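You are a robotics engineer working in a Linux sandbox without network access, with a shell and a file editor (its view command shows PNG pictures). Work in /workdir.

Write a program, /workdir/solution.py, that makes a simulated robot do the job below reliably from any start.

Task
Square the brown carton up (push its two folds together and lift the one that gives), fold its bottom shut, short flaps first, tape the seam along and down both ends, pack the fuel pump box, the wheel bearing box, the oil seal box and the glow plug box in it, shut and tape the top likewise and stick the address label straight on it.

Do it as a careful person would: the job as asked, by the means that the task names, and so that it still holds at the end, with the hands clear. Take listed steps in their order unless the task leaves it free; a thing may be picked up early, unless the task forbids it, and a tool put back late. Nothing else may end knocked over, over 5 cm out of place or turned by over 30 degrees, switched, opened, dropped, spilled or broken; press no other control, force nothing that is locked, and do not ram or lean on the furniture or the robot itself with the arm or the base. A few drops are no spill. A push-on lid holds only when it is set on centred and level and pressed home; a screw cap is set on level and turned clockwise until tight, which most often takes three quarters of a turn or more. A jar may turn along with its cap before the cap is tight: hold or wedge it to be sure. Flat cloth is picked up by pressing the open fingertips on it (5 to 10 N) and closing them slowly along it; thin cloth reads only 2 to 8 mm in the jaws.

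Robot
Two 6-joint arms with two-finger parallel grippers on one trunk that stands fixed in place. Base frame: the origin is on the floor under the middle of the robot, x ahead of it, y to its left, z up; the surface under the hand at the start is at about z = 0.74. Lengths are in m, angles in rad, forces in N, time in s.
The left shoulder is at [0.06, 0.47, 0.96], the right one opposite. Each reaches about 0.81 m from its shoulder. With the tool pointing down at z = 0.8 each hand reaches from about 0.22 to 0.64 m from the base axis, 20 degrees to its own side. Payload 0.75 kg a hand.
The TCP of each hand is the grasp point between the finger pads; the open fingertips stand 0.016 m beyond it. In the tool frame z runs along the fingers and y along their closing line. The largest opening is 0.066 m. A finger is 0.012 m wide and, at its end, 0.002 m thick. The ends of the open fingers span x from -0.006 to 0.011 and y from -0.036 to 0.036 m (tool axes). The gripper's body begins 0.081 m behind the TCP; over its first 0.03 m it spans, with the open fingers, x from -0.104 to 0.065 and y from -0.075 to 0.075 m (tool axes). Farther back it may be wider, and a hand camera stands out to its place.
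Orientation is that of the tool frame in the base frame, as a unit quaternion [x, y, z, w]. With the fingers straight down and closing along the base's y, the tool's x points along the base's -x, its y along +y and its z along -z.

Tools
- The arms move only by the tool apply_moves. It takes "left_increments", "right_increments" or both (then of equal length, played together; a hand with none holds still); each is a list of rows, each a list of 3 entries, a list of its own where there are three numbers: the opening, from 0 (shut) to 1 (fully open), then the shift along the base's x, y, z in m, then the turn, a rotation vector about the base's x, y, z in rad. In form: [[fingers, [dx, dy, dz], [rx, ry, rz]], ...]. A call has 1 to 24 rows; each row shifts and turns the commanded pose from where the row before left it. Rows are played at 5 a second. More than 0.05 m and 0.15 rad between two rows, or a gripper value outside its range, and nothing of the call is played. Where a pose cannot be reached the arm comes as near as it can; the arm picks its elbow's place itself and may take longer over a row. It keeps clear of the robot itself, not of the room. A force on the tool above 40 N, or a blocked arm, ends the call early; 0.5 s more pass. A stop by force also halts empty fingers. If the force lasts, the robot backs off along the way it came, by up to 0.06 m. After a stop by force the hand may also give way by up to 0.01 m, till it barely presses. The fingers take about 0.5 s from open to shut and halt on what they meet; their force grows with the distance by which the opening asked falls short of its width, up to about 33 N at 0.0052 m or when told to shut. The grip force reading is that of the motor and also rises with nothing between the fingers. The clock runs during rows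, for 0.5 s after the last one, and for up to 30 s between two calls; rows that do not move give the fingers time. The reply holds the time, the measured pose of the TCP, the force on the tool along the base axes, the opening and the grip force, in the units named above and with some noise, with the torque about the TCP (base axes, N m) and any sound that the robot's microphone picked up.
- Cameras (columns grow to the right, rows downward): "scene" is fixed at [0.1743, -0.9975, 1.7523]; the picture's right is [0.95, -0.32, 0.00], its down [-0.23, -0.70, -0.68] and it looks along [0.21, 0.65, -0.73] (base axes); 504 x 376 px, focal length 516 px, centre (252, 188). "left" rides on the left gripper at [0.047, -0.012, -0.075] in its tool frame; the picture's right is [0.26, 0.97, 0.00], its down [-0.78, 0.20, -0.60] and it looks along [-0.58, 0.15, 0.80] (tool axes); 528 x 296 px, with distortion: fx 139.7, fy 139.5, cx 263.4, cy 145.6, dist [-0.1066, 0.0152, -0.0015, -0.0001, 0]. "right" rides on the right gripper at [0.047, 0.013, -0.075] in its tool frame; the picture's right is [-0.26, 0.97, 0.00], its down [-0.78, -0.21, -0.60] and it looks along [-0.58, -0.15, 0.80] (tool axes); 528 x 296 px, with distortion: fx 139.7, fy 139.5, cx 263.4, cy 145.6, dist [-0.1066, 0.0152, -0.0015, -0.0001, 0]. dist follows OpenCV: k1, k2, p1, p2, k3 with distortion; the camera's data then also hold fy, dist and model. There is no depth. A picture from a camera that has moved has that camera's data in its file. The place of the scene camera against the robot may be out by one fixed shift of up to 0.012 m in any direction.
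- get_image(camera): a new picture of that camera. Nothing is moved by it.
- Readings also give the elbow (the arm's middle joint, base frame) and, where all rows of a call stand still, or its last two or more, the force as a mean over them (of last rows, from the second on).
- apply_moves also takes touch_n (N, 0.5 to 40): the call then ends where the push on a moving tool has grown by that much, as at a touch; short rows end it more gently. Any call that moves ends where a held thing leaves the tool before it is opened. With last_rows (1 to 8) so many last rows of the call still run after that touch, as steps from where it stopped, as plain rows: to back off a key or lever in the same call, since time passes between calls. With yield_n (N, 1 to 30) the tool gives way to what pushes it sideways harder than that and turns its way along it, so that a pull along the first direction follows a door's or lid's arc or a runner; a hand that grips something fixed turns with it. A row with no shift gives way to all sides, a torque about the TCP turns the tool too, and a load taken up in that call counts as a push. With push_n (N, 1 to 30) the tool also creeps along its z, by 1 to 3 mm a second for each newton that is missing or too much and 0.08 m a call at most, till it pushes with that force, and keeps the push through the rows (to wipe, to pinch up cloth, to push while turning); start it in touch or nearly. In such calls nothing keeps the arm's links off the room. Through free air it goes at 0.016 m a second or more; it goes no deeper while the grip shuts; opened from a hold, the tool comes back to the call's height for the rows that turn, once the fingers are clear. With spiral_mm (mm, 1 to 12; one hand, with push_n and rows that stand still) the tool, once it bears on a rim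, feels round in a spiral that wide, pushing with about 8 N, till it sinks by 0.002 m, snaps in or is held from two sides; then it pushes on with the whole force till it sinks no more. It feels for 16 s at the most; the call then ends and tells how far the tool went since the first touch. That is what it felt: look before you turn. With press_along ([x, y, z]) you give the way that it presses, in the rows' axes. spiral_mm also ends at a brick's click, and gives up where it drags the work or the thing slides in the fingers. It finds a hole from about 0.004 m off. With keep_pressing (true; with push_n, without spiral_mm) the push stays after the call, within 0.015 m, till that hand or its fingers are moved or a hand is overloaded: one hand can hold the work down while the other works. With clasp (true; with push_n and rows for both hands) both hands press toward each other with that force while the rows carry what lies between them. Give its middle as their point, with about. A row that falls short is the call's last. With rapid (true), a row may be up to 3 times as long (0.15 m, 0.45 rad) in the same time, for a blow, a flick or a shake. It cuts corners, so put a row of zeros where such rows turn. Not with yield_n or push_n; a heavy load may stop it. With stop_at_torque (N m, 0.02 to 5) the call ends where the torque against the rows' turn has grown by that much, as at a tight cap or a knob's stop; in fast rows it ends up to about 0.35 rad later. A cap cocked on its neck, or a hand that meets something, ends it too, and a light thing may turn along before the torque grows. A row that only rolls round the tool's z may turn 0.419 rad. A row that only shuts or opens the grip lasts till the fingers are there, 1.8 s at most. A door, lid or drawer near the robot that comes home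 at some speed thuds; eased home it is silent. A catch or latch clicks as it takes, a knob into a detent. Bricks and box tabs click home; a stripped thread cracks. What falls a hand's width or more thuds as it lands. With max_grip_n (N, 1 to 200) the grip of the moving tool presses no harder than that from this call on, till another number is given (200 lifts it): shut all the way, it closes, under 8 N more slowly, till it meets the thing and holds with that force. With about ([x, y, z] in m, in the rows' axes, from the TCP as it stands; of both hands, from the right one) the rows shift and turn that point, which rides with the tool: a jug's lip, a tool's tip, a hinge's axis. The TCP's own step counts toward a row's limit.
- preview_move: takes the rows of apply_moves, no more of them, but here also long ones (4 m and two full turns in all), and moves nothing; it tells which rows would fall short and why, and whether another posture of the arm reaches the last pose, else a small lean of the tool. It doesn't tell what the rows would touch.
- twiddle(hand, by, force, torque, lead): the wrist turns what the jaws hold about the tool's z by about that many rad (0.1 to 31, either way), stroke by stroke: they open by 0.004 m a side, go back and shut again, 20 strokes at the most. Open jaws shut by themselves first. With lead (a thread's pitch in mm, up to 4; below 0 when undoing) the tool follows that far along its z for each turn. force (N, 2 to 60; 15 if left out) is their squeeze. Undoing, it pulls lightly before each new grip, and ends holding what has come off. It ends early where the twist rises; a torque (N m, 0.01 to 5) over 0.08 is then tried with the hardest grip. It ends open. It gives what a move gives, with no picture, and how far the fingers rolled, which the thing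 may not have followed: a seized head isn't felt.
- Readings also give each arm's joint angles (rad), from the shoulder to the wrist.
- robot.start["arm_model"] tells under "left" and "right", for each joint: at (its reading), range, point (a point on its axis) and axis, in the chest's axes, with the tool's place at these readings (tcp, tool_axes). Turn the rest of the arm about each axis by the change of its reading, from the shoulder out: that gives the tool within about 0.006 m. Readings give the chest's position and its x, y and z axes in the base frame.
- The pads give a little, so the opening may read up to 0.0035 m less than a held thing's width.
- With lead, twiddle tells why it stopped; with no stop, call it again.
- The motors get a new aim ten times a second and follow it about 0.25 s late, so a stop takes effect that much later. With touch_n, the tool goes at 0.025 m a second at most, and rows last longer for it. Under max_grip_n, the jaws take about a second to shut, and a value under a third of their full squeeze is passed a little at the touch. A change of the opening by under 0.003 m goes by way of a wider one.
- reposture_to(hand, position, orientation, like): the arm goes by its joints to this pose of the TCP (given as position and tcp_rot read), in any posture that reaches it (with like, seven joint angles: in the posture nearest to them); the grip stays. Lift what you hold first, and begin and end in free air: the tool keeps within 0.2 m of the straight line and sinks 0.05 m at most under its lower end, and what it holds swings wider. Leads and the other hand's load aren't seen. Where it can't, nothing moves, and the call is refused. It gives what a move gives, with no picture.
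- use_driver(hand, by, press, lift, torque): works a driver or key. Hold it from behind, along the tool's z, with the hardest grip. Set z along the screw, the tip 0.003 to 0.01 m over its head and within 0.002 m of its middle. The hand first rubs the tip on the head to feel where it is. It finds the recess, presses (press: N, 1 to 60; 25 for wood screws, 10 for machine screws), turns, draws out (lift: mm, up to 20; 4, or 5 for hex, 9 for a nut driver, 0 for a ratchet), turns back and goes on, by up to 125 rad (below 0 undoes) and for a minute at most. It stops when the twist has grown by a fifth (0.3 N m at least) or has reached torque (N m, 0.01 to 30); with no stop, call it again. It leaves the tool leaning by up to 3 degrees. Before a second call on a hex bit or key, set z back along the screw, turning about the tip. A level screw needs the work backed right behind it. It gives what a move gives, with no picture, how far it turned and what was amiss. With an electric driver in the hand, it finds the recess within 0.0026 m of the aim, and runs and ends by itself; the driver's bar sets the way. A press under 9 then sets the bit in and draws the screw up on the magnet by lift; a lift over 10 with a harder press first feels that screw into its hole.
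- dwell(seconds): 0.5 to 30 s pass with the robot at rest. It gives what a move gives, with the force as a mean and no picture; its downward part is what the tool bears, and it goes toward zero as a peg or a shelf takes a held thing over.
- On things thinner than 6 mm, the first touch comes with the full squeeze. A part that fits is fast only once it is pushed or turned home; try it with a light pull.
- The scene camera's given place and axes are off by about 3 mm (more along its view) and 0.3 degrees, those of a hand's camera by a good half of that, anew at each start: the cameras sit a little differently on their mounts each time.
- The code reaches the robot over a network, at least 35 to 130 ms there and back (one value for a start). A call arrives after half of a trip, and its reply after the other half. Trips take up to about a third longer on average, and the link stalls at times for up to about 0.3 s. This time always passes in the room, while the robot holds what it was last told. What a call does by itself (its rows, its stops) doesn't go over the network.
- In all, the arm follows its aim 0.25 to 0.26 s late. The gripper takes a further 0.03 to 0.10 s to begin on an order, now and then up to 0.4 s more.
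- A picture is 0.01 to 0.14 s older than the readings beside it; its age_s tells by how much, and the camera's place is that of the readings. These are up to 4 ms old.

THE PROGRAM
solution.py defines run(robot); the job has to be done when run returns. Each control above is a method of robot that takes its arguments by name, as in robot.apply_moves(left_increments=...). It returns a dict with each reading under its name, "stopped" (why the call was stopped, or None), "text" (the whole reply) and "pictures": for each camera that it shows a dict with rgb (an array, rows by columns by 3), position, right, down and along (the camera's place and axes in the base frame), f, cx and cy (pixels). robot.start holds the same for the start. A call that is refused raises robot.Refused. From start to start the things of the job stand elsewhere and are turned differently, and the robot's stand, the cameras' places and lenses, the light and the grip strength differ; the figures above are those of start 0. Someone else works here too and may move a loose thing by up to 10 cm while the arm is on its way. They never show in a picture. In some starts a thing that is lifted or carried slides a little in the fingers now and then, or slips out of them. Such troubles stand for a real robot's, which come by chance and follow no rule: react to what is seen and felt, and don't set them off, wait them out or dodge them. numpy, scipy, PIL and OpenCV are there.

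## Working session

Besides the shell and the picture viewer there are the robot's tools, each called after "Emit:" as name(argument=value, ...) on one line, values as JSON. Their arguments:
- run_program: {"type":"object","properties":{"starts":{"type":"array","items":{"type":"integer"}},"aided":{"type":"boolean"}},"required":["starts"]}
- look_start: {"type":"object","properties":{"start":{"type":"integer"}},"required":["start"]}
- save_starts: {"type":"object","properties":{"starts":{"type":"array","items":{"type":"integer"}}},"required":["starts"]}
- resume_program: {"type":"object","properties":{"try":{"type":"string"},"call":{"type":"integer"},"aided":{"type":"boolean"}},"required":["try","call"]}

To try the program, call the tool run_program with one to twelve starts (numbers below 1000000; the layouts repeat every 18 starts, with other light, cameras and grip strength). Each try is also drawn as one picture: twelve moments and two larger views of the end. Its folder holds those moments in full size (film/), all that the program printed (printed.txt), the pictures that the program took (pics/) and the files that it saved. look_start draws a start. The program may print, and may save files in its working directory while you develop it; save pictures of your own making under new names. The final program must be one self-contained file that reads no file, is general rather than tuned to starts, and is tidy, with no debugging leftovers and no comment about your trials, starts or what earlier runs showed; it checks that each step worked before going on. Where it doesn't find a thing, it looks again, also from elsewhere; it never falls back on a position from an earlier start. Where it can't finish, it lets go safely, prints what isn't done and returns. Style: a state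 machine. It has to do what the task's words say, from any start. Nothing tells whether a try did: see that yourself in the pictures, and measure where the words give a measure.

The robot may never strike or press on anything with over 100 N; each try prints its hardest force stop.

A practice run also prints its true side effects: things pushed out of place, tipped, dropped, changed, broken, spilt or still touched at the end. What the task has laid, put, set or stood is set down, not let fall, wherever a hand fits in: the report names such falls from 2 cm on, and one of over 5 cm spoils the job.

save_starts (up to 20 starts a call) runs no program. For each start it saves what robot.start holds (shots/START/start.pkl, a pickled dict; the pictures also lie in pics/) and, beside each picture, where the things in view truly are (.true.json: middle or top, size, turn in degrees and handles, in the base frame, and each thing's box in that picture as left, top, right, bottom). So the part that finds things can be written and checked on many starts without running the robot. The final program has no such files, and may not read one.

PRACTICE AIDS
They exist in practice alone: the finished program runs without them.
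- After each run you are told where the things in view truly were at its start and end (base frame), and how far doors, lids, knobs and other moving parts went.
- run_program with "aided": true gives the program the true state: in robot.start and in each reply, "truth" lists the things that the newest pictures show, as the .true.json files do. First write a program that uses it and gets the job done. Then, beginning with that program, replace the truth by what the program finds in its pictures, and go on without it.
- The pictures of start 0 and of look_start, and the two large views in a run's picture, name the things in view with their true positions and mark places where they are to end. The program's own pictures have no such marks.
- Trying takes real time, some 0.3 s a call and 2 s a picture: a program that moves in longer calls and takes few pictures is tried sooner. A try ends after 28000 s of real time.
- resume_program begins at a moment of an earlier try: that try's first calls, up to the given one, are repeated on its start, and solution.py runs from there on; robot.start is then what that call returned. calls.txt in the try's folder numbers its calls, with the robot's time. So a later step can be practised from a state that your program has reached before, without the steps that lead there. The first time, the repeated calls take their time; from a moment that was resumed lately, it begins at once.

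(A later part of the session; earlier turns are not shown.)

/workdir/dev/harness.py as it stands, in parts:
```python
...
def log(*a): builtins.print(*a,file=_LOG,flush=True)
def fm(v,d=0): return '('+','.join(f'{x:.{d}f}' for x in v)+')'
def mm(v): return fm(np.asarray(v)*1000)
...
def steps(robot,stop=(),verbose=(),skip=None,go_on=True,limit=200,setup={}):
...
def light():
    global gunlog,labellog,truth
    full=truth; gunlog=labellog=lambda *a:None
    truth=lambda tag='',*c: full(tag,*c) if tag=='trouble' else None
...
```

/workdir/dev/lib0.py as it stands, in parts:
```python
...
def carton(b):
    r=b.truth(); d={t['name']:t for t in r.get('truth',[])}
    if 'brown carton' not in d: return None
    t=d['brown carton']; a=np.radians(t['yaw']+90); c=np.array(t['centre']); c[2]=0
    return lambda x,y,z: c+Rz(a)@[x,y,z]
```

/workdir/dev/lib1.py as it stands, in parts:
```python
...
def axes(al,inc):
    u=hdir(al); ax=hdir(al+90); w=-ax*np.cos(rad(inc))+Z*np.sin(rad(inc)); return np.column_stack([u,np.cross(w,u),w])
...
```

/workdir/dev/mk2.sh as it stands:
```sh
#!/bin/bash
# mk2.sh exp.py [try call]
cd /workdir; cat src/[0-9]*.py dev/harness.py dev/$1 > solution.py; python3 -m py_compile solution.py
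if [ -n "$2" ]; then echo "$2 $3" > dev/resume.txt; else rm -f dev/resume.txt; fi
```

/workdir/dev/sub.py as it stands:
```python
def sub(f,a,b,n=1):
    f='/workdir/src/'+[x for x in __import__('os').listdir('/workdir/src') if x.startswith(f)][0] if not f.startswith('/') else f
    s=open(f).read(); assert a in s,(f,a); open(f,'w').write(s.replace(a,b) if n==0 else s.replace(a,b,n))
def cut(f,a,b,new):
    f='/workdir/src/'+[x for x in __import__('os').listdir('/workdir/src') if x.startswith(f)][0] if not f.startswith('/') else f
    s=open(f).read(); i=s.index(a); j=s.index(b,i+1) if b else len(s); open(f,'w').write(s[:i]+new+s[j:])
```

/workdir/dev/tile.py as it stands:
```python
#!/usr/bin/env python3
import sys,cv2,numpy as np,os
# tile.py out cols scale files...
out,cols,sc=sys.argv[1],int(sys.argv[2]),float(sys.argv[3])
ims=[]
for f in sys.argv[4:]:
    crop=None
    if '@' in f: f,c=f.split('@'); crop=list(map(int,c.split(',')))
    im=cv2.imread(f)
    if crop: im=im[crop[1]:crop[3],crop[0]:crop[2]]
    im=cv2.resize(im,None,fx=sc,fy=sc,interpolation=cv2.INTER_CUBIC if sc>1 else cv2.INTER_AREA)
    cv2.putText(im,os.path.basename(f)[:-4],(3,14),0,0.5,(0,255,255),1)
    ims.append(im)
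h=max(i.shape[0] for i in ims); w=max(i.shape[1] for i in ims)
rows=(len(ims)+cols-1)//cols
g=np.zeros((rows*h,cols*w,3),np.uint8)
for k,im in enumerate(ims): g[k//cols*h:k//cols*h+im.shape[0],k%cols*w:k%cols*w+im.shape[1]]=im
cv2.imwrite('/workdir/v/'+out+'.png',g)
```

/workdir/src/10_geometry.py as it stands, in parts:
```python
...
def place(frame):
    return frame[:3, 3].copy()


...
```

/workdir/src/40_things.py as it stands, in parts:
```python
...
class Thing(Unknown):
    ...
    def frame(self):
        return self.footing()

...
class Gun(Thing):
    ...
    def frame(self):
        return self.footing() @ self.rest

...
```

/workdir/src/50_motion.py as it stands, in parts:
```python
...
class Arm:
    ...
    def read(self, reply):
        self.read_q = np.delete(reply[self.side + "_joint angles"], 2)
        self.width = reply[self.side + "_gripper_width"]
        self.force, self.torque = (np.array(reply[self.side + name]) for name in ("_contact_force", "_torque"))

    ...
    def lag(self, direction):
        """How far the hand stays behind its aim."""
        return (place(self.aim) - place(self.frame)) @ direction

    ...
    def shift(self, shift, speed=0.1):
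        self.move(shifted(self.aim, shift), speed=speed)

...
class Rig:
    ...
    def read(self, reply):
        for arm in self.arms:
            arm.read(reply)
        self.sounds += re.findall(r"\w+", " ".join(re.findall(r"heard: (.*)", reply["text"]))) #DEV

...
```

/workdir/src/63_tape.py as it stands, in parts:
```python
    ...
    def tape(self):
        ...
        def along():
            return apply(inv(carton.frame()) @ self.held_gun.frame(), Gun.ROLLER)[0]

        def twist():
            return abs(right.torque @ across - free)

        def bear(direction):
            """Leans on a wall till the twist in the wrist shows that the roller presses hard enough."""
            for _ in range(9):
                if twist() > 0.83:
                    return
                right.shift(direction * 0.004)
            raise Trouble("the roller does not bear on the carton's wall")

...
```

Emit:
resume_program(try="113_start126", call=121, aided=true)

```text
start 126: the program ran to its end; ended at 178 s after 3 calls; force stops 1, the hardest at 40 N; side effects: sp carton left bottom is still touched; picture: runs/114_start126/film.png
truly, at the start (base frame, m): fuel pump box middle [0.496, 0.192, 0.76], turned 41.0 degrees; brown carton inside top [0.406, -0.223, 0.818], turned -90.0 degrees; wheel bearing box middle [0.351, 0.012, 0.752], turned -42.0 degrees; oil seal box middle [0.542, -0.032, 0.756], turned -81.0 degrees; glow plug box middle [0.384, 0.192, 0.754], turned -143.0 degrees; address label middle [0.61, 0.083, 0.815], turned -90.0 degrees; brown carton left bottom flap middle [0.366, -0.188, 0.748], turned to 0.0 degrees (shut 90.0, open 0.0); brown carton front bottom flap middle [0.362, -0.223, 0.742], turned to 0.0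 degrees (shut 90.0, open 0.0); brown carton back bottom flap middle [0.362, -0.373, 0.751], turned to 0.0 degrees (shut 90.0, open 0.0); brown carton left wall middle [0.451, -0.188, 0.748], turned to 2.0 degrees (shut 90.0, open 0.0); brown carton back wall middle [0.451, -0.373, 0.751], turned to 178.0 degrees (shut 90.0, open 0.0); brown carton right bottom flap middle [0.366, -0.408, 0.744], turned to -0.0 degrees (shut 90.0, open 0.0); brown carton right wall middle [0.451, -0.408, 0.744], turned to 2.0 degrees (shut 90.0, open 0.0); brown carton left top flap middle [0.536, -0.188, 0.748], turned to 0.0 degrees (shut 90.0, open 0.0); label feeder middle [0.636, 0.083, 0.777], turned -90.0 degrees; brown carton back top flap middle [0.54, -0.373, 0.751], turned to 0.0 degrees (shut 90.0, open 0.0)
truly, at the end (base frame, m): brown carton middle [0.443, -0.133, 0.866], turned 151.0 degrees; fuel pump box middle [0.496, 0.192, 0.76], turned 41.0 degrees; brown carton inside top [0.405, -0.2, 0.911], turned 151.0 degrees; wheel bearing box middle [0.351, 0.012, 0.752], turned -42.0 degrees; glow plug box middle [0.384, 0.192, 0.754], turned -143.0 degrees; address label middle [0.61, 0.083, 0.815], turned -90.0 degrees; brown carton left bottom flap middle [0.471, -0.234, 0.932], turned to 59.8 degrees (shut 90.0, open 0.0); brown carton left wall middle [0.498, -0.252, 0.866], turned to 86.1 degrees (shut 90.0, open 0.0); brown carton back bottom flap middle [0.355, -0.268, 0.955], turned to -11.7 degrees (shut 90.0, open 0.0); brown carton front bottom flap middle [0.444, -0.132, 0.955], turned to -1.9 degrees (shut 90.0, open 0.0); brown carton back wall middle [0.359, -0.261, 0.866], turned to 93.9 degrees (shut 90.0, open 0.0); brown carton left top flap middle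 [0.499, -0.253, 0.782], turned to -0.8 degrees (shut 90.0, open 0.0); brown carton back top flap middle [0.358, -0.263, 0.778], turned to -2.5 degrees (shut 90.0, open 0.0); brown carton front top flap middle [0.443, -0.134, 0.778], turned to 2.0 degrees (shut 90.0, open 0.0); brown carton right bottom flap middle [0.304, -0.142, 0.951], turned to -0.1 degrees (shut 90.0, open 0.0); brown carton right wall middle [0.304, -0.142, 0.866], turned to 86.1 degrees (shut 90.0, open 0.0)
truly, parts that move: brown carton left bottom flap turns from 90 (shut) to 0 (open) degrees: 0 at the start, 0 to 67 on the way, 59.8 at the end; brown carton front bottom flap turns from 90 (shut) to 0 (open) degrees: 0 at the start, -5.2 to 0 on the way, -1.9 at the end; brown carton back bottom flap turns from 90 (shut) to 0 (open) degrees: 0 at the start, -25 to 0 on the way, -11.7 at the end; brown carton left wall turns from 90 (shut) to 0 (open) degrees: 2 at the start, 2 to 135 on the way, 86.1 at the end; brown carton back wall turns from 90 (shut) to 0 (open) degrees: 178 at the start, 45 to 178 on the way, 93.9 at the end; brown carton right bottom flap turns from 90 (shut) to 0 (open) degrees: -0 at the start, -0.1 to -0 on the way, -0.1 at the end; brown carton right wall turns from 90 (shut) to 0 (open) degrees: 2 at the start, 2 to 135 on the way, 86.1 at the end; brown carton left top flap turns from 90 (shut) to 0 (open) degrees: 0 at the start, -0.8 to 0 on the way, -0.8 at the end
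['right_position: [0.4832, -0.26, 0.9268]', 'right_tcp_rot: [0.836, 0.464, 0.174, 0.233]', 'right_contact_force: [0.5, -1.0, 1.5]', 'right_torque: [0.01, 0.03, 0.04]', 'stopped in row 1 (right hand): the force on the tool passed its limit at 40 N (the readings are from after the stop); the commanded pose is now the measured one']
o(401,-197,866) az150 w(-0.00,0.00,1.00) th86 U(-2,-0,-12,60) L(2,0,-2,-1)
```

```bash
cd /workdir; ls runs/114_start126/pics; python3 dev/tile.py j 2 1.6 runs/114_start126/pics/*_right.png runs/114_start126/pics/*_scene.png runs/113_start126/pics/129_right.png 2>&1 | tail -1
```

```text
145_scene.json
145_scene.png
146_left.json
146_left.png
147_right.json
147_right.png
```

View /workdir/v/j.png

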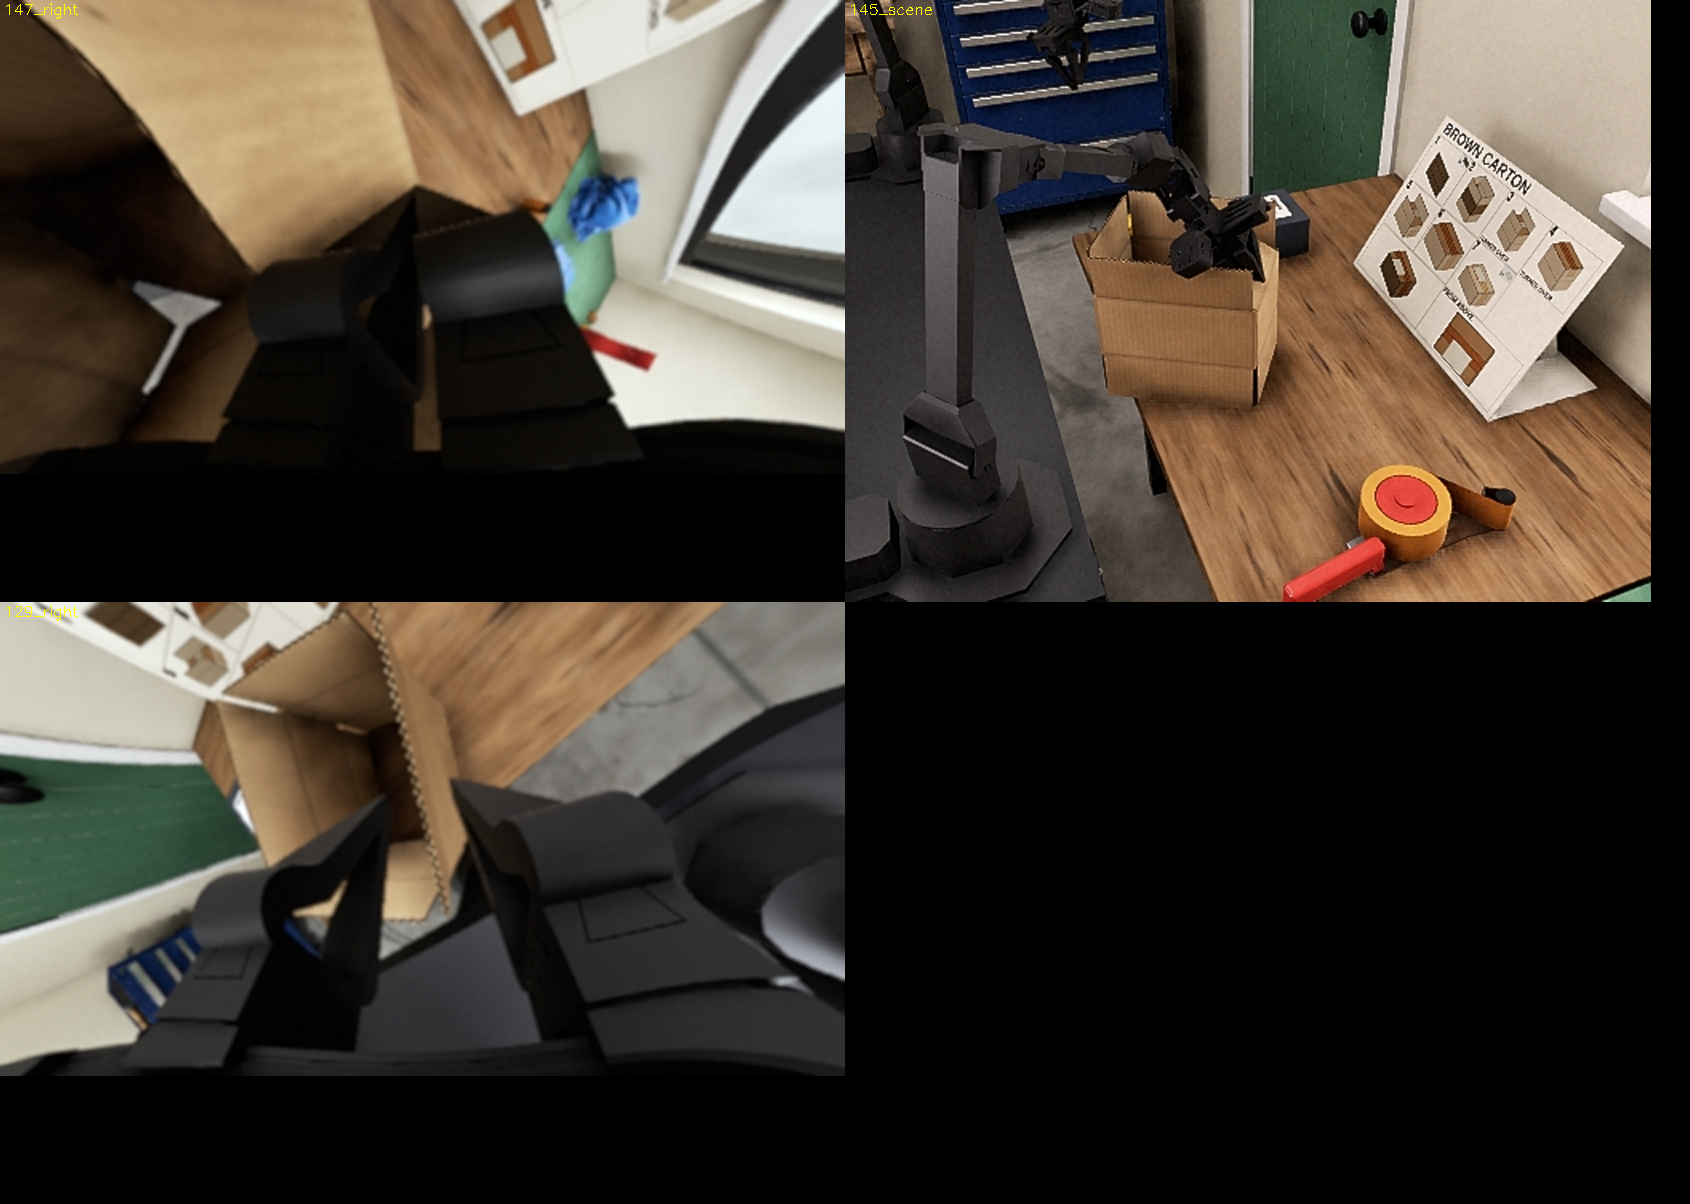

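```bash
cd /workdir; P=runs/113_start126/pics; python3 dev/tile.py j 4 0.9 $P/131_scene.png $P/180_scene.png $P/249_scene.png $P/258_scene.png $P/270_scene.png $P/292_scene.png $P/330_scene.png $P/427_scene.png
```

```text
(no output)
```

View /workdir/v/j.png

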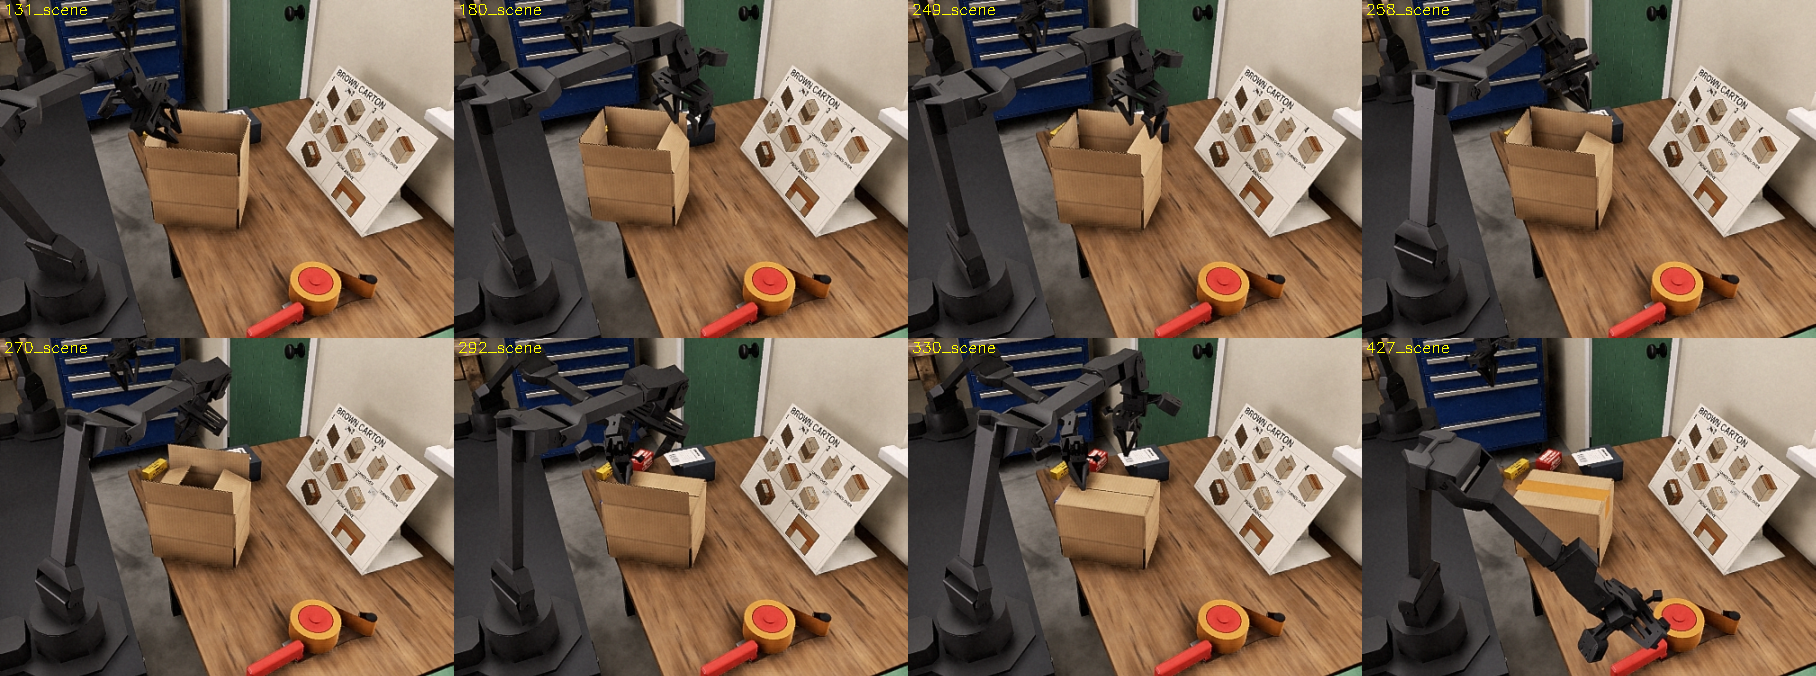

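```bash
cd /workdir; P=runs/113_start131/pics; python3 dev/tile.py j 3 1.1 $P/273_right.png $P/274_left.png $P/275_scene.png $P/338_right.png $P/326_left.png $P/340_scene.png $P/402_scene.png $P/462_scene.png $P/527_scene.png; awk '$1>228 && $1<290 {printf "%s:%s:%s ",$1,$2,substr($4,1,3)}' runs/113_start131/calls.txt
```

```text
229:343.0:app 230:343.1:get 231:343.2:get 232:345.9:app 233:346.7:app 234:347.5:app 235:348.5:app 236:349.3:app 237:350.5:app 238:353.1:app 239:353.1:get 240:353.3:get 241:353.6:get 242:358.8:app 243:364.1:app 244:365.4:app 245:365.4:get 246:365.6:get 247:365.7:get 248:367.5:app 249:368.3:app 250:369.1:app 251:369.9:app 252:370.7:app 253:371.9:app 254:373.1:app 255:373.9:app 256:374.7:app 257:375.5:app 258:376.3:app 259:377.1:app 260:377.9:app 261:378.7:app 262:379.5:app 263:380.2:app 264:381.1:app 265:382.4:app 266:383.6:app 267:384.9:app 268:386.3:app 269:387.1:rep 270:387.9:app 271:389.1:app 272:390.3:app 273:391.7:app 274:392.5:rep 275:395.2:app 276:396.4:rep 277:401.4:app 278:405.2:app 279:406.0:app 280:407.2:app 281:408.6:app 282:410.0:app 283:411.4:app 284:412.3:rep 285:413.1:app 286:414.1:app 287:415.7:app 288:417.0:app 289:418.4:app 
```

View /workdir/v/j.png

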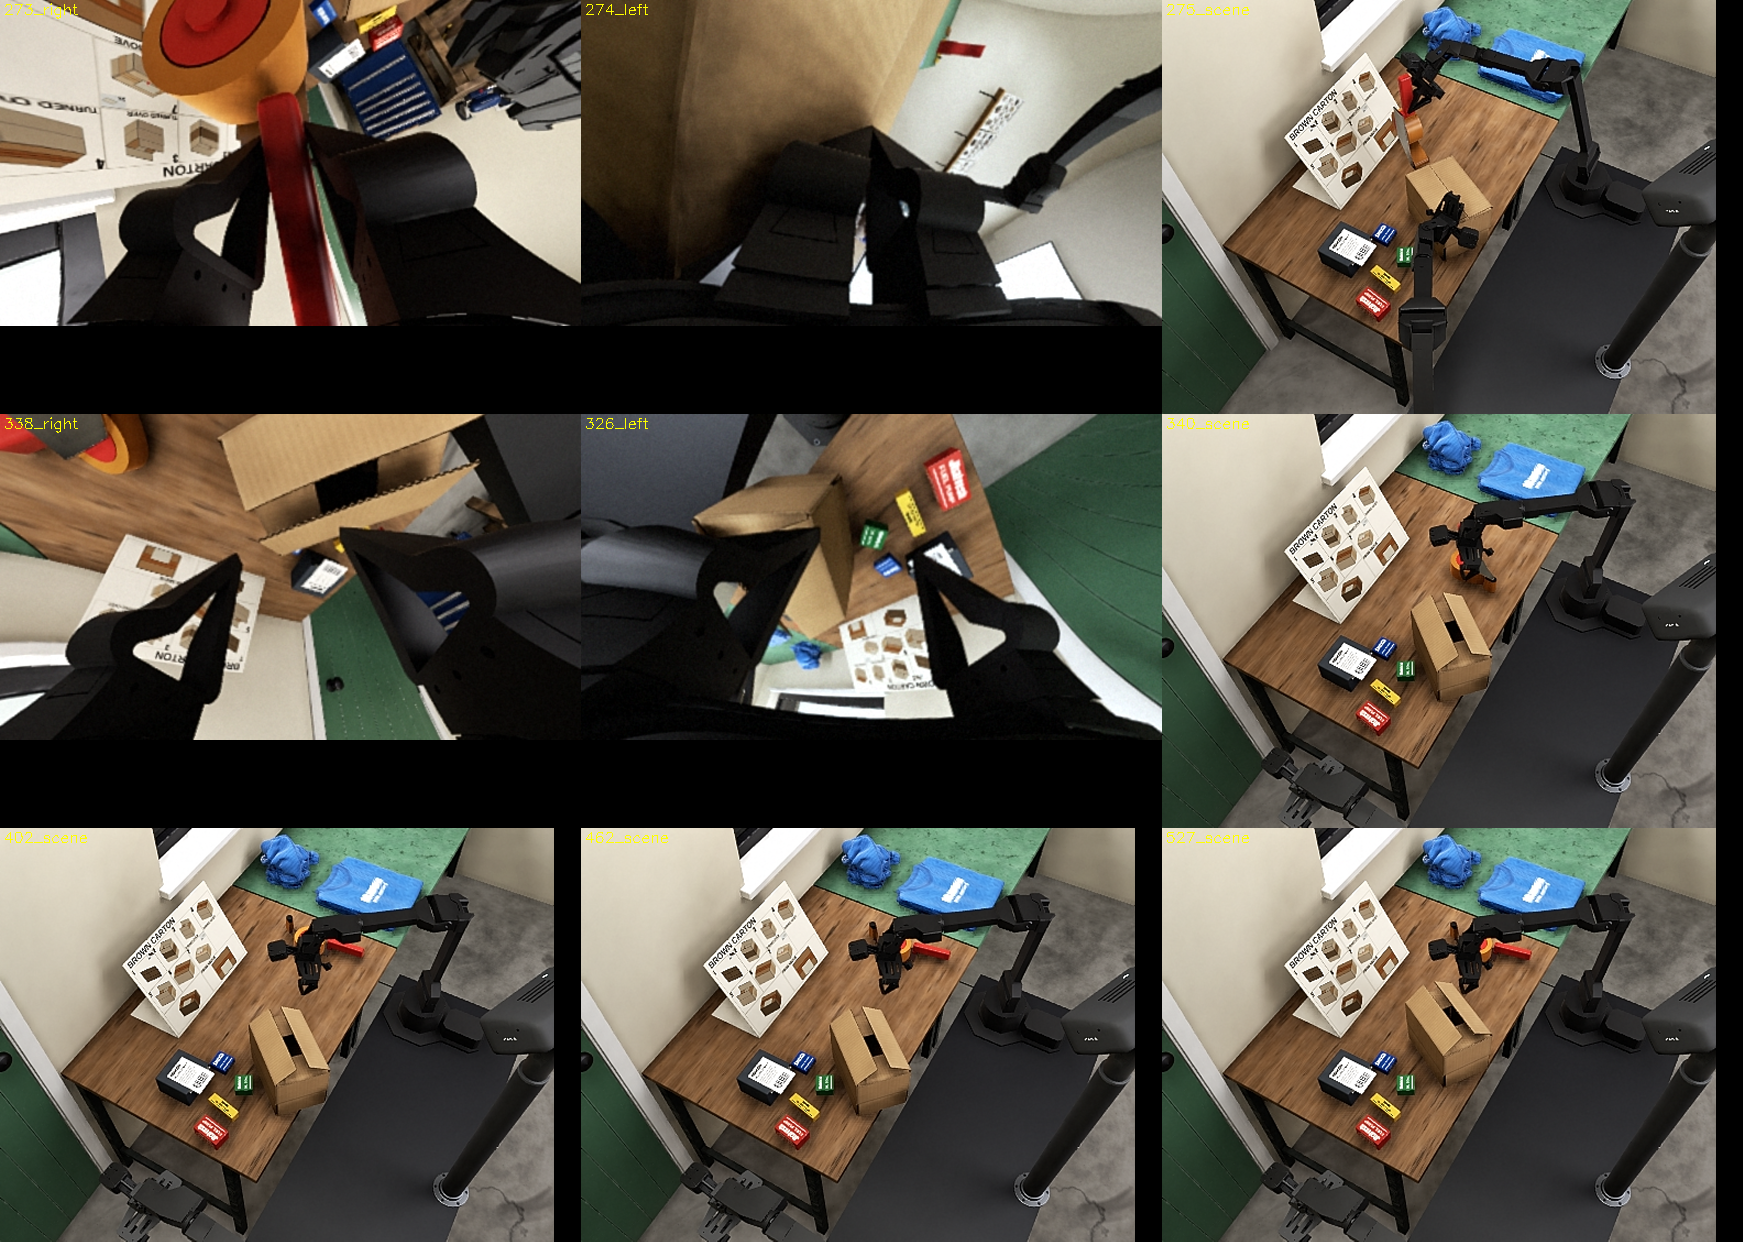

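```bash
cd /workdir; cat dev/x10.py; python3 - <<'E'
exec(open('/workdir/dev/sub.py').read())
sub('63','''                if twist() > 0.83:
                    return
                right.shift(direction * 0.004)
''','''                log('   bear','T%.2f free%.2f'%(right.torque@across,free),'F',fm(axes(carton.frame()).T@right.force,1),'lag %.1f'%(right.lag(direction)*1000),'along %.1f'%(along()*1000),'w%.1f'%(right.width*1000),'left F',fm(axes(carton.frame()).T@left.force,1),mm(axes(carton.frame()).T@(place(left.frame)-place(left.aim)))) #DEV
                if twist() > 0.83:
                    return
                right.shift(direction * 0.004)
''')
E
cat > dev/x15.py <<'E'
def run(robot):
    light(); steps(robot,stop=('put_gun_back','recover'))
E
dev/mk2.sh x15.py
```

```text
def run(robot): steps(robot,stop=('turn_over',),verbose=('tape',),limit=13)
```

Emit:
run_program(starts=[131], aided=true)

```text
start 131: the program ran to its end; ended at 409 s after 288 calls; force stops 0; side effects: sp gun is still touched; picture: runs/115_start131/film.png
truly, at the start (base frame, m): fuel pump box middle [0.428, 0.136, 0.76], turned -9.0 degrees; brown carton inside top [0.38, -0.227, 0.818], turned -90.0 degrees; wheel bearing box middle [0.529, -0.08, 0.752], turned -93.0 degrees; oil seal box middle [0.429, -0.041, 0.756], turned -59.0 degrees; glow plug box middle [0.442, 0.051, 0.754], turned 169.0 degrees; address label middle [0.56, 0.033, 0.815], turned -90.0 degrees; brown carton front bottom flap middle [0.336, -0.227, 0.742], turned to 0.0 degrees (shut 90.0, open 0.0); brown carton left bottom flap middle [0.34, -0.192, 0.748], turned to 0.0 degrees (shut 90.0, open 0.0); brown carton back bottom flap middle [0.336, -0.377, 0.751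], turned to 0.0 degrees (shut 90.0, open 0.0); brown carton left wall middle [0.425, -0.192, 0.748], turned to 2.0 degrees (shut 90.0, open 0.0); brown carton back wall middle [0.425, -0.377, 0.751], turned to 178.0 degrees (shut 90.0, open 0.0); brown carton left top flap middle [0.51, -0.192, 0.748], turned to 0.0 degrees (shut 90.0, open 0.0); brown carton back top flap middle [0.514, -0.377, 0.751], turned to 0.0 degrees (shut 90.0, open 0.0); label feeder middle [0.586, 0.033, 0.777], turned -90.0 degrees
truly, at the end (base frame, m): brown carton middle [0.422, -0.144, 0.866], turned 152.0 degrees; fuel pump box middle [0.428, 0.136, 0.76], turned -9.0 degrees; brown carton inside top [0.387, -0.212, 0.911], turned 152.0 degrees; wheel bearing box middle [0.528, -0.078, 0.752], turned -91.0 degrees; oil seal box middle [0.429, -0.041, 0.756], turned -59.0 degrees; glow plug box middle [0.442, 0.051, 0.754], turned 169.0 degrees; address label middle [0.56, 0.033, 0.815], turned -90.0 degrees; red tape gun middle [0.215, -0.128, 1.122], turned -25.0 degrees; brown carton right bottom flap middle [0.318, -0.178, 0.913], turned to 89.8 degrees (shut 90.0, open 0.0); brown carton right wall middle [0.285, -0.159, 0.866], turned to 87.5 degrees (shut 90.0, open 0.0); brown carton back bottom flap middle [0.363, -0.243, 0.917], turned to 90.1 degrees (shut 90.0, open 0.0); brown carton front bottom flap middle [0.404, -0.178, 0.917], turned to 89.9 degrees (shut 90.0, open 0.0); brown carton right top flap middle [0.285, -0.159, 0.782], turned to 0.6 degrees (shut 90.0, open 0.0)
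truly, parts that move: brown carton front bottom flap turns from 90 (shut) to 0 (open) degrees: 0 at the start, -5 to 90.4 on the way, 89.9 at the end; brown carton left bottom flap turns from 90 (shut) to 0 (open) degrees: 0 at the start, 0 to 116.8 on the way, 89.8 at the end; brown carton back bottom flap turns from 90 (shut) to 0 (open) degrees: 0 at the start, -20.7 to 90.3 on the way, 90.1 at the end; brown carton left wall turns from 90 (shut) to 0 (open) degrees: 2 at the start, 2 to 135 on the way, 87.5 at the end; brown carton back wall turns from 90 (shut) to 0 (open) degrees: 178 at the start, 45 to 178 on the way, 92.6 at the end; brown carton left top flap turns from 90 (shut) to 0 (open) degrees: 0 at the start, -0.9 to 0 on the way, -0.8 at the end; brown carton back top flap turns from 90 (shut) to 0 (open) degrees: 0 at the start, -1.5 to 2.9 on the way, 2.9 at the end; brown carton front top flap turns from 90 (shut) to 0 (open) degrees: 0 at the start, -1.5 to 1.3 on the way, 0.5 at the end
```

```bash
cd /workdir && ls keep | tail -8 && wc -l solution.py keep/sol_113.py && cat dev/final.sh && grep -n "bear" runs/115_start131/log.txt | head -60
```

```text
sol_fix1.py
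src_094
src_098
src_105
src_107
src_110
src_113
src_fix1
  2830 solution.py
  2555 keep/sol_113.py
  5385 total
#!/bin/bash
# builds the self-contained program
cd /workdir; cat src/[0-9]*.py | grep -v '#DEV$' > solution.py; python3 -m py_compile solution.py; rm -f dev/resume.txt
grep -nE '\b(log|show|truth|gunlog|labellog|terr|mm|sketch|SPY)\(' solution.py; wc -l solution.py; awk 'length>120{print FILENAME": "FNR": "length}' solution.py
38:   bear T0.73 free-0.01 F (-7.1,-1.1,-4.0) lag 0.3 along -125.1 w21.6 left F (2.2,-0.1,14.2) (-1,3,1)
39:   bear T0.75 free-0.01 F (-7.9,-2.6,-3.4) lag 2.5 along -123.3 w21.6 left F (1.6,-1.4,12.3) (-1,3,1)
40:   bear T0.78 free-0.01 F (-8.6,-2.8,-4.1) lag 3.0 along -119.7 w21.8 left F (2.2,-1.0,13.3) (-1,3,2)
41:   bear T0.91 free-0.01 F (-9.6,-1.9,-2.9) lag 4.4 along -117.7 w22.1 left F (2.9,-1.3,13.5) (-1,3,2)
42:   bear T-0.68 free-0.01 F (6.2,-1.1,-3.1) lag -0.4 along 123.0 w21.6 left F (1.6,-0.4,17.9) (-2,-1,6)
43:   bear T-0.89 free-0.01 F (6.8,-2.6,-4.7) lag -2.1 along 120.1 w21.8 left F (1.5,-0.9,19.2) (-2,-1,6)
```

```bash
cd /workdir && ls src && grep -n "def bear" -A60 src/*.py | head -150
```

```text
10_geometry.py
20_kinematics.py
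30_vision.py
40_things.py
50_motion.py
60_job.py
61_square.py
62_fold.py
63_tape.py
64_turn.py
65_pack.py
66_label.py
67_recover.py
src/63_tape.py:82:        def bear(direction):
src/63_tape.py-83-            """Leans on a wall till the twist in the wrist shows that the roller presses hard enough."""
src/63_tape.py-84-            for _ in range(9):
src/63_tape.py-85-                log('   bear','T%.2f free%.2f'%(right.torque@across,free),'F',fm(axes(carton.frame()).T@right.force,1),'lag %.1f'%(right.lag(direction)*1000),'along %.1f'%(along()*1000),'w%.1f'%(right.width*1000),'left F',fm(axes(carton.frame()).T@left.force,1),mm(axes(carton.frame()).T@(place(left.frame)-place(left.aim)))) #DEV
src/63_tape.py-86-                if twist() > 0.83:
src/63_tape.py-87-                    return
src/63_tape.py-88-                right.shift(direction * 0.004)
src/63_tape.py-89-            raise Trouble("the roller does not bear on the carton's wall")
src/63_tape.py-90-
src/63_tape.py-91-        if not holding:
src/63_tape.py-92-            self.brace(0.062, -0.03)
src/63_tape.py-93-        right.travel(roller(-wall - 0.04, -0.04, -8), roller(-wall, ROLLER, -8), roller(0, ROLLER, 15),
src/63_tape.py-94-                     roller(wall, ROLLER, 56), roller(wall, down, 56), roller(wall + 0.02, 0.06, 36))
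src/63_tape.py-95-        self.follow_gun()
src/63_tape.py-96-        right.move(roller(-wall - 0.02, down, -8))
src/63_tape.py-97-        right.settle()
src/63_tape.py-98-        free, point = right.torque @ across, apply(self.held_gun.hold(), Gun.ROLLER)
src/63_tape.py-99-        right.move(roller(-wall, down, -8), speed=0.04)
src/63_tape.py-100-        right.press(course * 5.5, point)
src/63_tape.py-101-        bear(course)
src/63_tape.py-102-        gunlog(self,'on wall') #DEV
src/63_tape.py-103-        right.shift(Z * (-down - 0.012), speed=0.04)
src/63_tape.py-104-        over = along() + 2 * ROLLER
src/63_tape.py-105-        for _ in range(30):
src/63_tape.py-106-            right.shift(Z * 0.002 if twist() > 0.72 else course * 0.005)
src/63_tape.py-107-            if along() > over:
src/63_tape.py-108-                break
src/63_tape.py-109-        right.press(-Z * 11, aim=roller(along() + 0.005, ROLLER, -8))
src/63_tape.py-110-        gunlog(self,'on top') #DEV
src/63_tape.py-111-        right.move(roller(-0.04, ROLLER, 8), roller(0.015, ROLLER, 18), speed=0.05)
src/63_tape.py-112-        gunlog(self,'half') #DEV
src/63_tape.py-113-        if holding:
src/63_tape.py-114-            self.brace(0.062, -0.03)
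src/63_tape.py-115-        right.move(roller(wall - ROLLER - 0.008, ROLLER, 24), speed=0.05)
src/63_tape.py-116-        gunlog(self,'end') #DEV
src/63_tape.py-117-        right.press(-Z * 7)
src/63_tape.py-118-        right.move(roller(wall, ROLLER, 34), roller(wall + 0.012, 0.004, 56), speed=0.06)
src/63_tape.py-119-        gunlog(self,'past') #DEV
src/63_tape.py-120-        right.press(-course * 5.5, aim=roller(wall, -0.01, 56))
src/63_tape.py-121-        bear(-course)
src/63_tape.py-122-        gunlog(self,'near wall') #DEV
src/63_tape.py-123-        right.shift(Z * (down + 0.01), speed=0.04)
src/63_tape.py-124-        gunlog(self,'down') #DEV
src/63_tape.py-125-        right.move(shifted(turned(right.aim, spin(across * rad(-22)), apply(right.aim, point)), course * -0.006))
src/63_tape.py-126-        gunlog(self,'cut') #DEV
src/63_tape.py-127-        right.let_up(course * 0.03)
src/63_tape.py-128-        right.move(roller(wall + 0.02, 0.06, 36), speed=0.06)
src/63_tape.py-129-        left.let_up(Z * 0.03 - across * 0.03)
src/63_tape.py-130-        self.seams = 1 + self.upright
src/63_tape.py-131-        self.park(left)
src/63_tape.py-132-        return "put_gun_back"
src/63_tape.py-133-
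src/63_tape.py-134-    def put_gun_back(self):
src/63_tape.py-135-        arm, grip = self.right, self.gun_place
src/63_tape.py-136-        arm.travel(raised(grip, 0.1), grip)
src/63_tape.py-137-        arm.move(raised(grip, 0.03))
src/63_tape.py-138-        arm.settle()
src/63_tape.py-139-        arm.move(raised(grip, 0.008), speed=0.05)
src/63_tape.py-140-        arm.loads.clear()
src/63_tape.py-141-        arm.move(grip, speed=0.03)
src/63_tape.py-142-        arm.release(0.75)
```

```bash
cd /workdir && dev/final.sh; cmp solution.py keep/sol_113.py && echo identical; sed -n 1,135p src/63_tape.py | grep -v '#DEV$'
```

```text
2555 solution.py
identical
    # -------- taping

    def take_gun(self):
        return "tape" if self.lift_gun() else "take_gun"

    def gun_grip(self):
        """The merit of the grip that best suits both where the gun lies and its place, and that grip."""
        def ease(grip):
            frames = self.gun.frame() @ grip, self.gun_home() @ grip
            return min(1.18, *(self.right.posture_for([raised(frame, 0.12), frame], 1)[1] for frame in frames))

        grips = (pose(HeldGun.GRIP, leaning(*how, 180)) for how in product((0, 5, -5, 10, -10), (42, 36, 30, 24)))
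        return max(((ease(grip), grip) for grip in grips), key=first)

    def lift_gun(self):
        """Tells whether the gun was still where it had been seen."""
        gun, arm, (_, grip) = self.gun, self.right, self.gun_grip()
        arm.grip = 0.75
        arm.travel(raised(gun.frame() @ grip, 0.1), gun.frame() @ grip, wrist=1)
        if not self.still_there(gun, "right", "scene"):
            return False
        arm.move(raised(gun.frame() @ grip, 0.04))
        arm.settle()
        if not self.still_there(gun, "right", "scene"):
            return False
        self.borrowed = self.gun_home()
        self.gun_place = self.borrowed @ grip
        arm.move(gun.frame() @ grip, speed=0.05)
        arm.settle()
        self.grasp_gun()
        self.held_gun = HeldGun(arm, deg(np.arccos(-grip[2, 2])))
        arm.loads["gun"] = (-Z * 4.1, apply(self.held_gun.hold(), (0.02, 0, 0.029)))
        arm.take(self.held_gun.spine(), 0.032)
        arm.shift(Z * 0.12, speed=0.06)
        self.follow_gun()
        return True

    def grasp_gun(self):
        self.right.fingers(0.0)
        if not 0.017 < self.right.width < 0.035:
            raise Trouble("the right hand missed the tape gun's handle")
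        self.in_hand.add(self.gun)

    def gun_home(self):
        """Where the gun is to be put back: where it was taken from, even if it has been dropped since."""
        return self.gun.footing() if self.borrowed is None else self.borrowed

    def follow_gun(self):
        """Sees how the gun sits in the jaws, where it may have drooped or slid."""
        gun, arm = self.held_gun, self.right
        if not 0.017 < arm.width < 0.026:
            raise Trouble("the tape gun has slipped out of the hand")
        shots, before, trials = self.look("right", "left", "scene"), gun.x.copy(), []
        for slant in (before[4], *range(24, 65, 8)):
            gun.x = np.r_[before[:4], slant, before[5]]
            gun.believe(vec(0.004, 0.001, 0.004, 3, 6, 3))
            trials.append((fit([gun], shots, [gun], (16, 8), self.standing()).quality(), gun.x.copy()))
        _, gun.x = max(trials, key=first)
        arm.take(gun.spine(), 0.032)

    def roller_at(self, along, height, lean):
        """The right hand's frame for the roller's axis over the seam; lean: that of the handle toward NEAR."""
        course, across, _ = axes(self.carton.frame()).T
        nose = -Z * np.cos(rad(lean)) - course * np.sin(rad(lean))
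        axis = place(self.carton.frame()) + course * along + Z * (TOP + height)
        gun = pose(axis, np.column_stack([nose, np.cross(across, nose), across])) @ pose(-Gun.ROLLER)
        return gun @ inv(self.held_gun.hold())

    def tape(self):
        """One strip: up the FAR wall, along the seam and down the NEAR wall."""
        carton, left, right, roller = self.carton, self.left, self.right, self.roller_at
        course, across, _ = axes(carton.frame()).T
        wall, down, holding = LENGTH / 2 + CARD + ROLLER, -0.06, "press" in left.loads

        def along():
            return apply(inv(carton.frame()) @ self.held_gun.frame(), Gun.ROLLER)[0]

        def twist():
            return abs(right.torque @ across - free)

        def bear(direction):
            """Leans on a wall till the twist in the wrist shows that the roller presses hard enough."""
            for _ in range(9):
                if twist() > 0.83:
                    return
                right.shift(direction * 0.004)
            raise Trouble("the roller does not bear on the carton's wall")

        if not holding:
            self.brace(0.062, -0.03)
        right.travel(roller(-wall - 0.04, -0.04, -8), roller(-wall, ROLLER, -8), roller(0, ROLLER, 15),
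                     roller(wall, ROLLER, 56), roller(wall, down, 56), roller(wall + 0.02, 0.06, 36))
        self.follow_gun()
        right.move(roller(-wall - 0.02, down, -8))
        right.settle()
        free, point = right.torque @ across, apply(self.held_gun.hold(), Gun.ROLLER)
        right.move(roller(-wall, down, -8), speed=0.04)
        right.press(course * 5.5, point)
        bear(course)
        right.shift(Z * (-down - 0.012), speed=0.04)
        over = along() + 2 * ROLLER
        for _ in range(30):
            right.shift(Z * 0.002 if twist() > 0.72 else course * 0.005)
            if along() > over:
                break
        right.press(-Z * 11, aim=roller(along() + 0.005, ROLLER, -8))
        right.move(roller(-0.04, ROLLER, 8), roller(0.015, ROLLER, 18), speed=0.05)
        if holding:
            self.brace(0.062, -0.03)
        right.move(roller(wall - ROLLER - 0.008, ROLLER, 24), speed=0.05)
        right.press(-Z * 7)
        right.move(roller(wall, ROLLER, 34), roller(wall + 0.012, 0.004, 56), speed=0.06)
        right.press(-course * 5.5, aim=roller(wall, -0.01, 56))
        bear(-course)
        right.shift(Z * (down + 0.01), speed=0.04)
        right.move(shifted(turned(right.aim, spin(across * rad(-22)), apply(right.aim, point)), course * -0.006))
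        right.let_up(course * 0.03)
        right.move(roller(wall + 0.02, 0.06, 36), speed=0.06)
        left.let_up(Z * 0.03 - across * 0.03)
        self.seams = 1 + self.upright
        self.park(left)
        return "put_gun_back"

    def put_gun_back(self):
        arm, grip = self.right, self.gun_place
```

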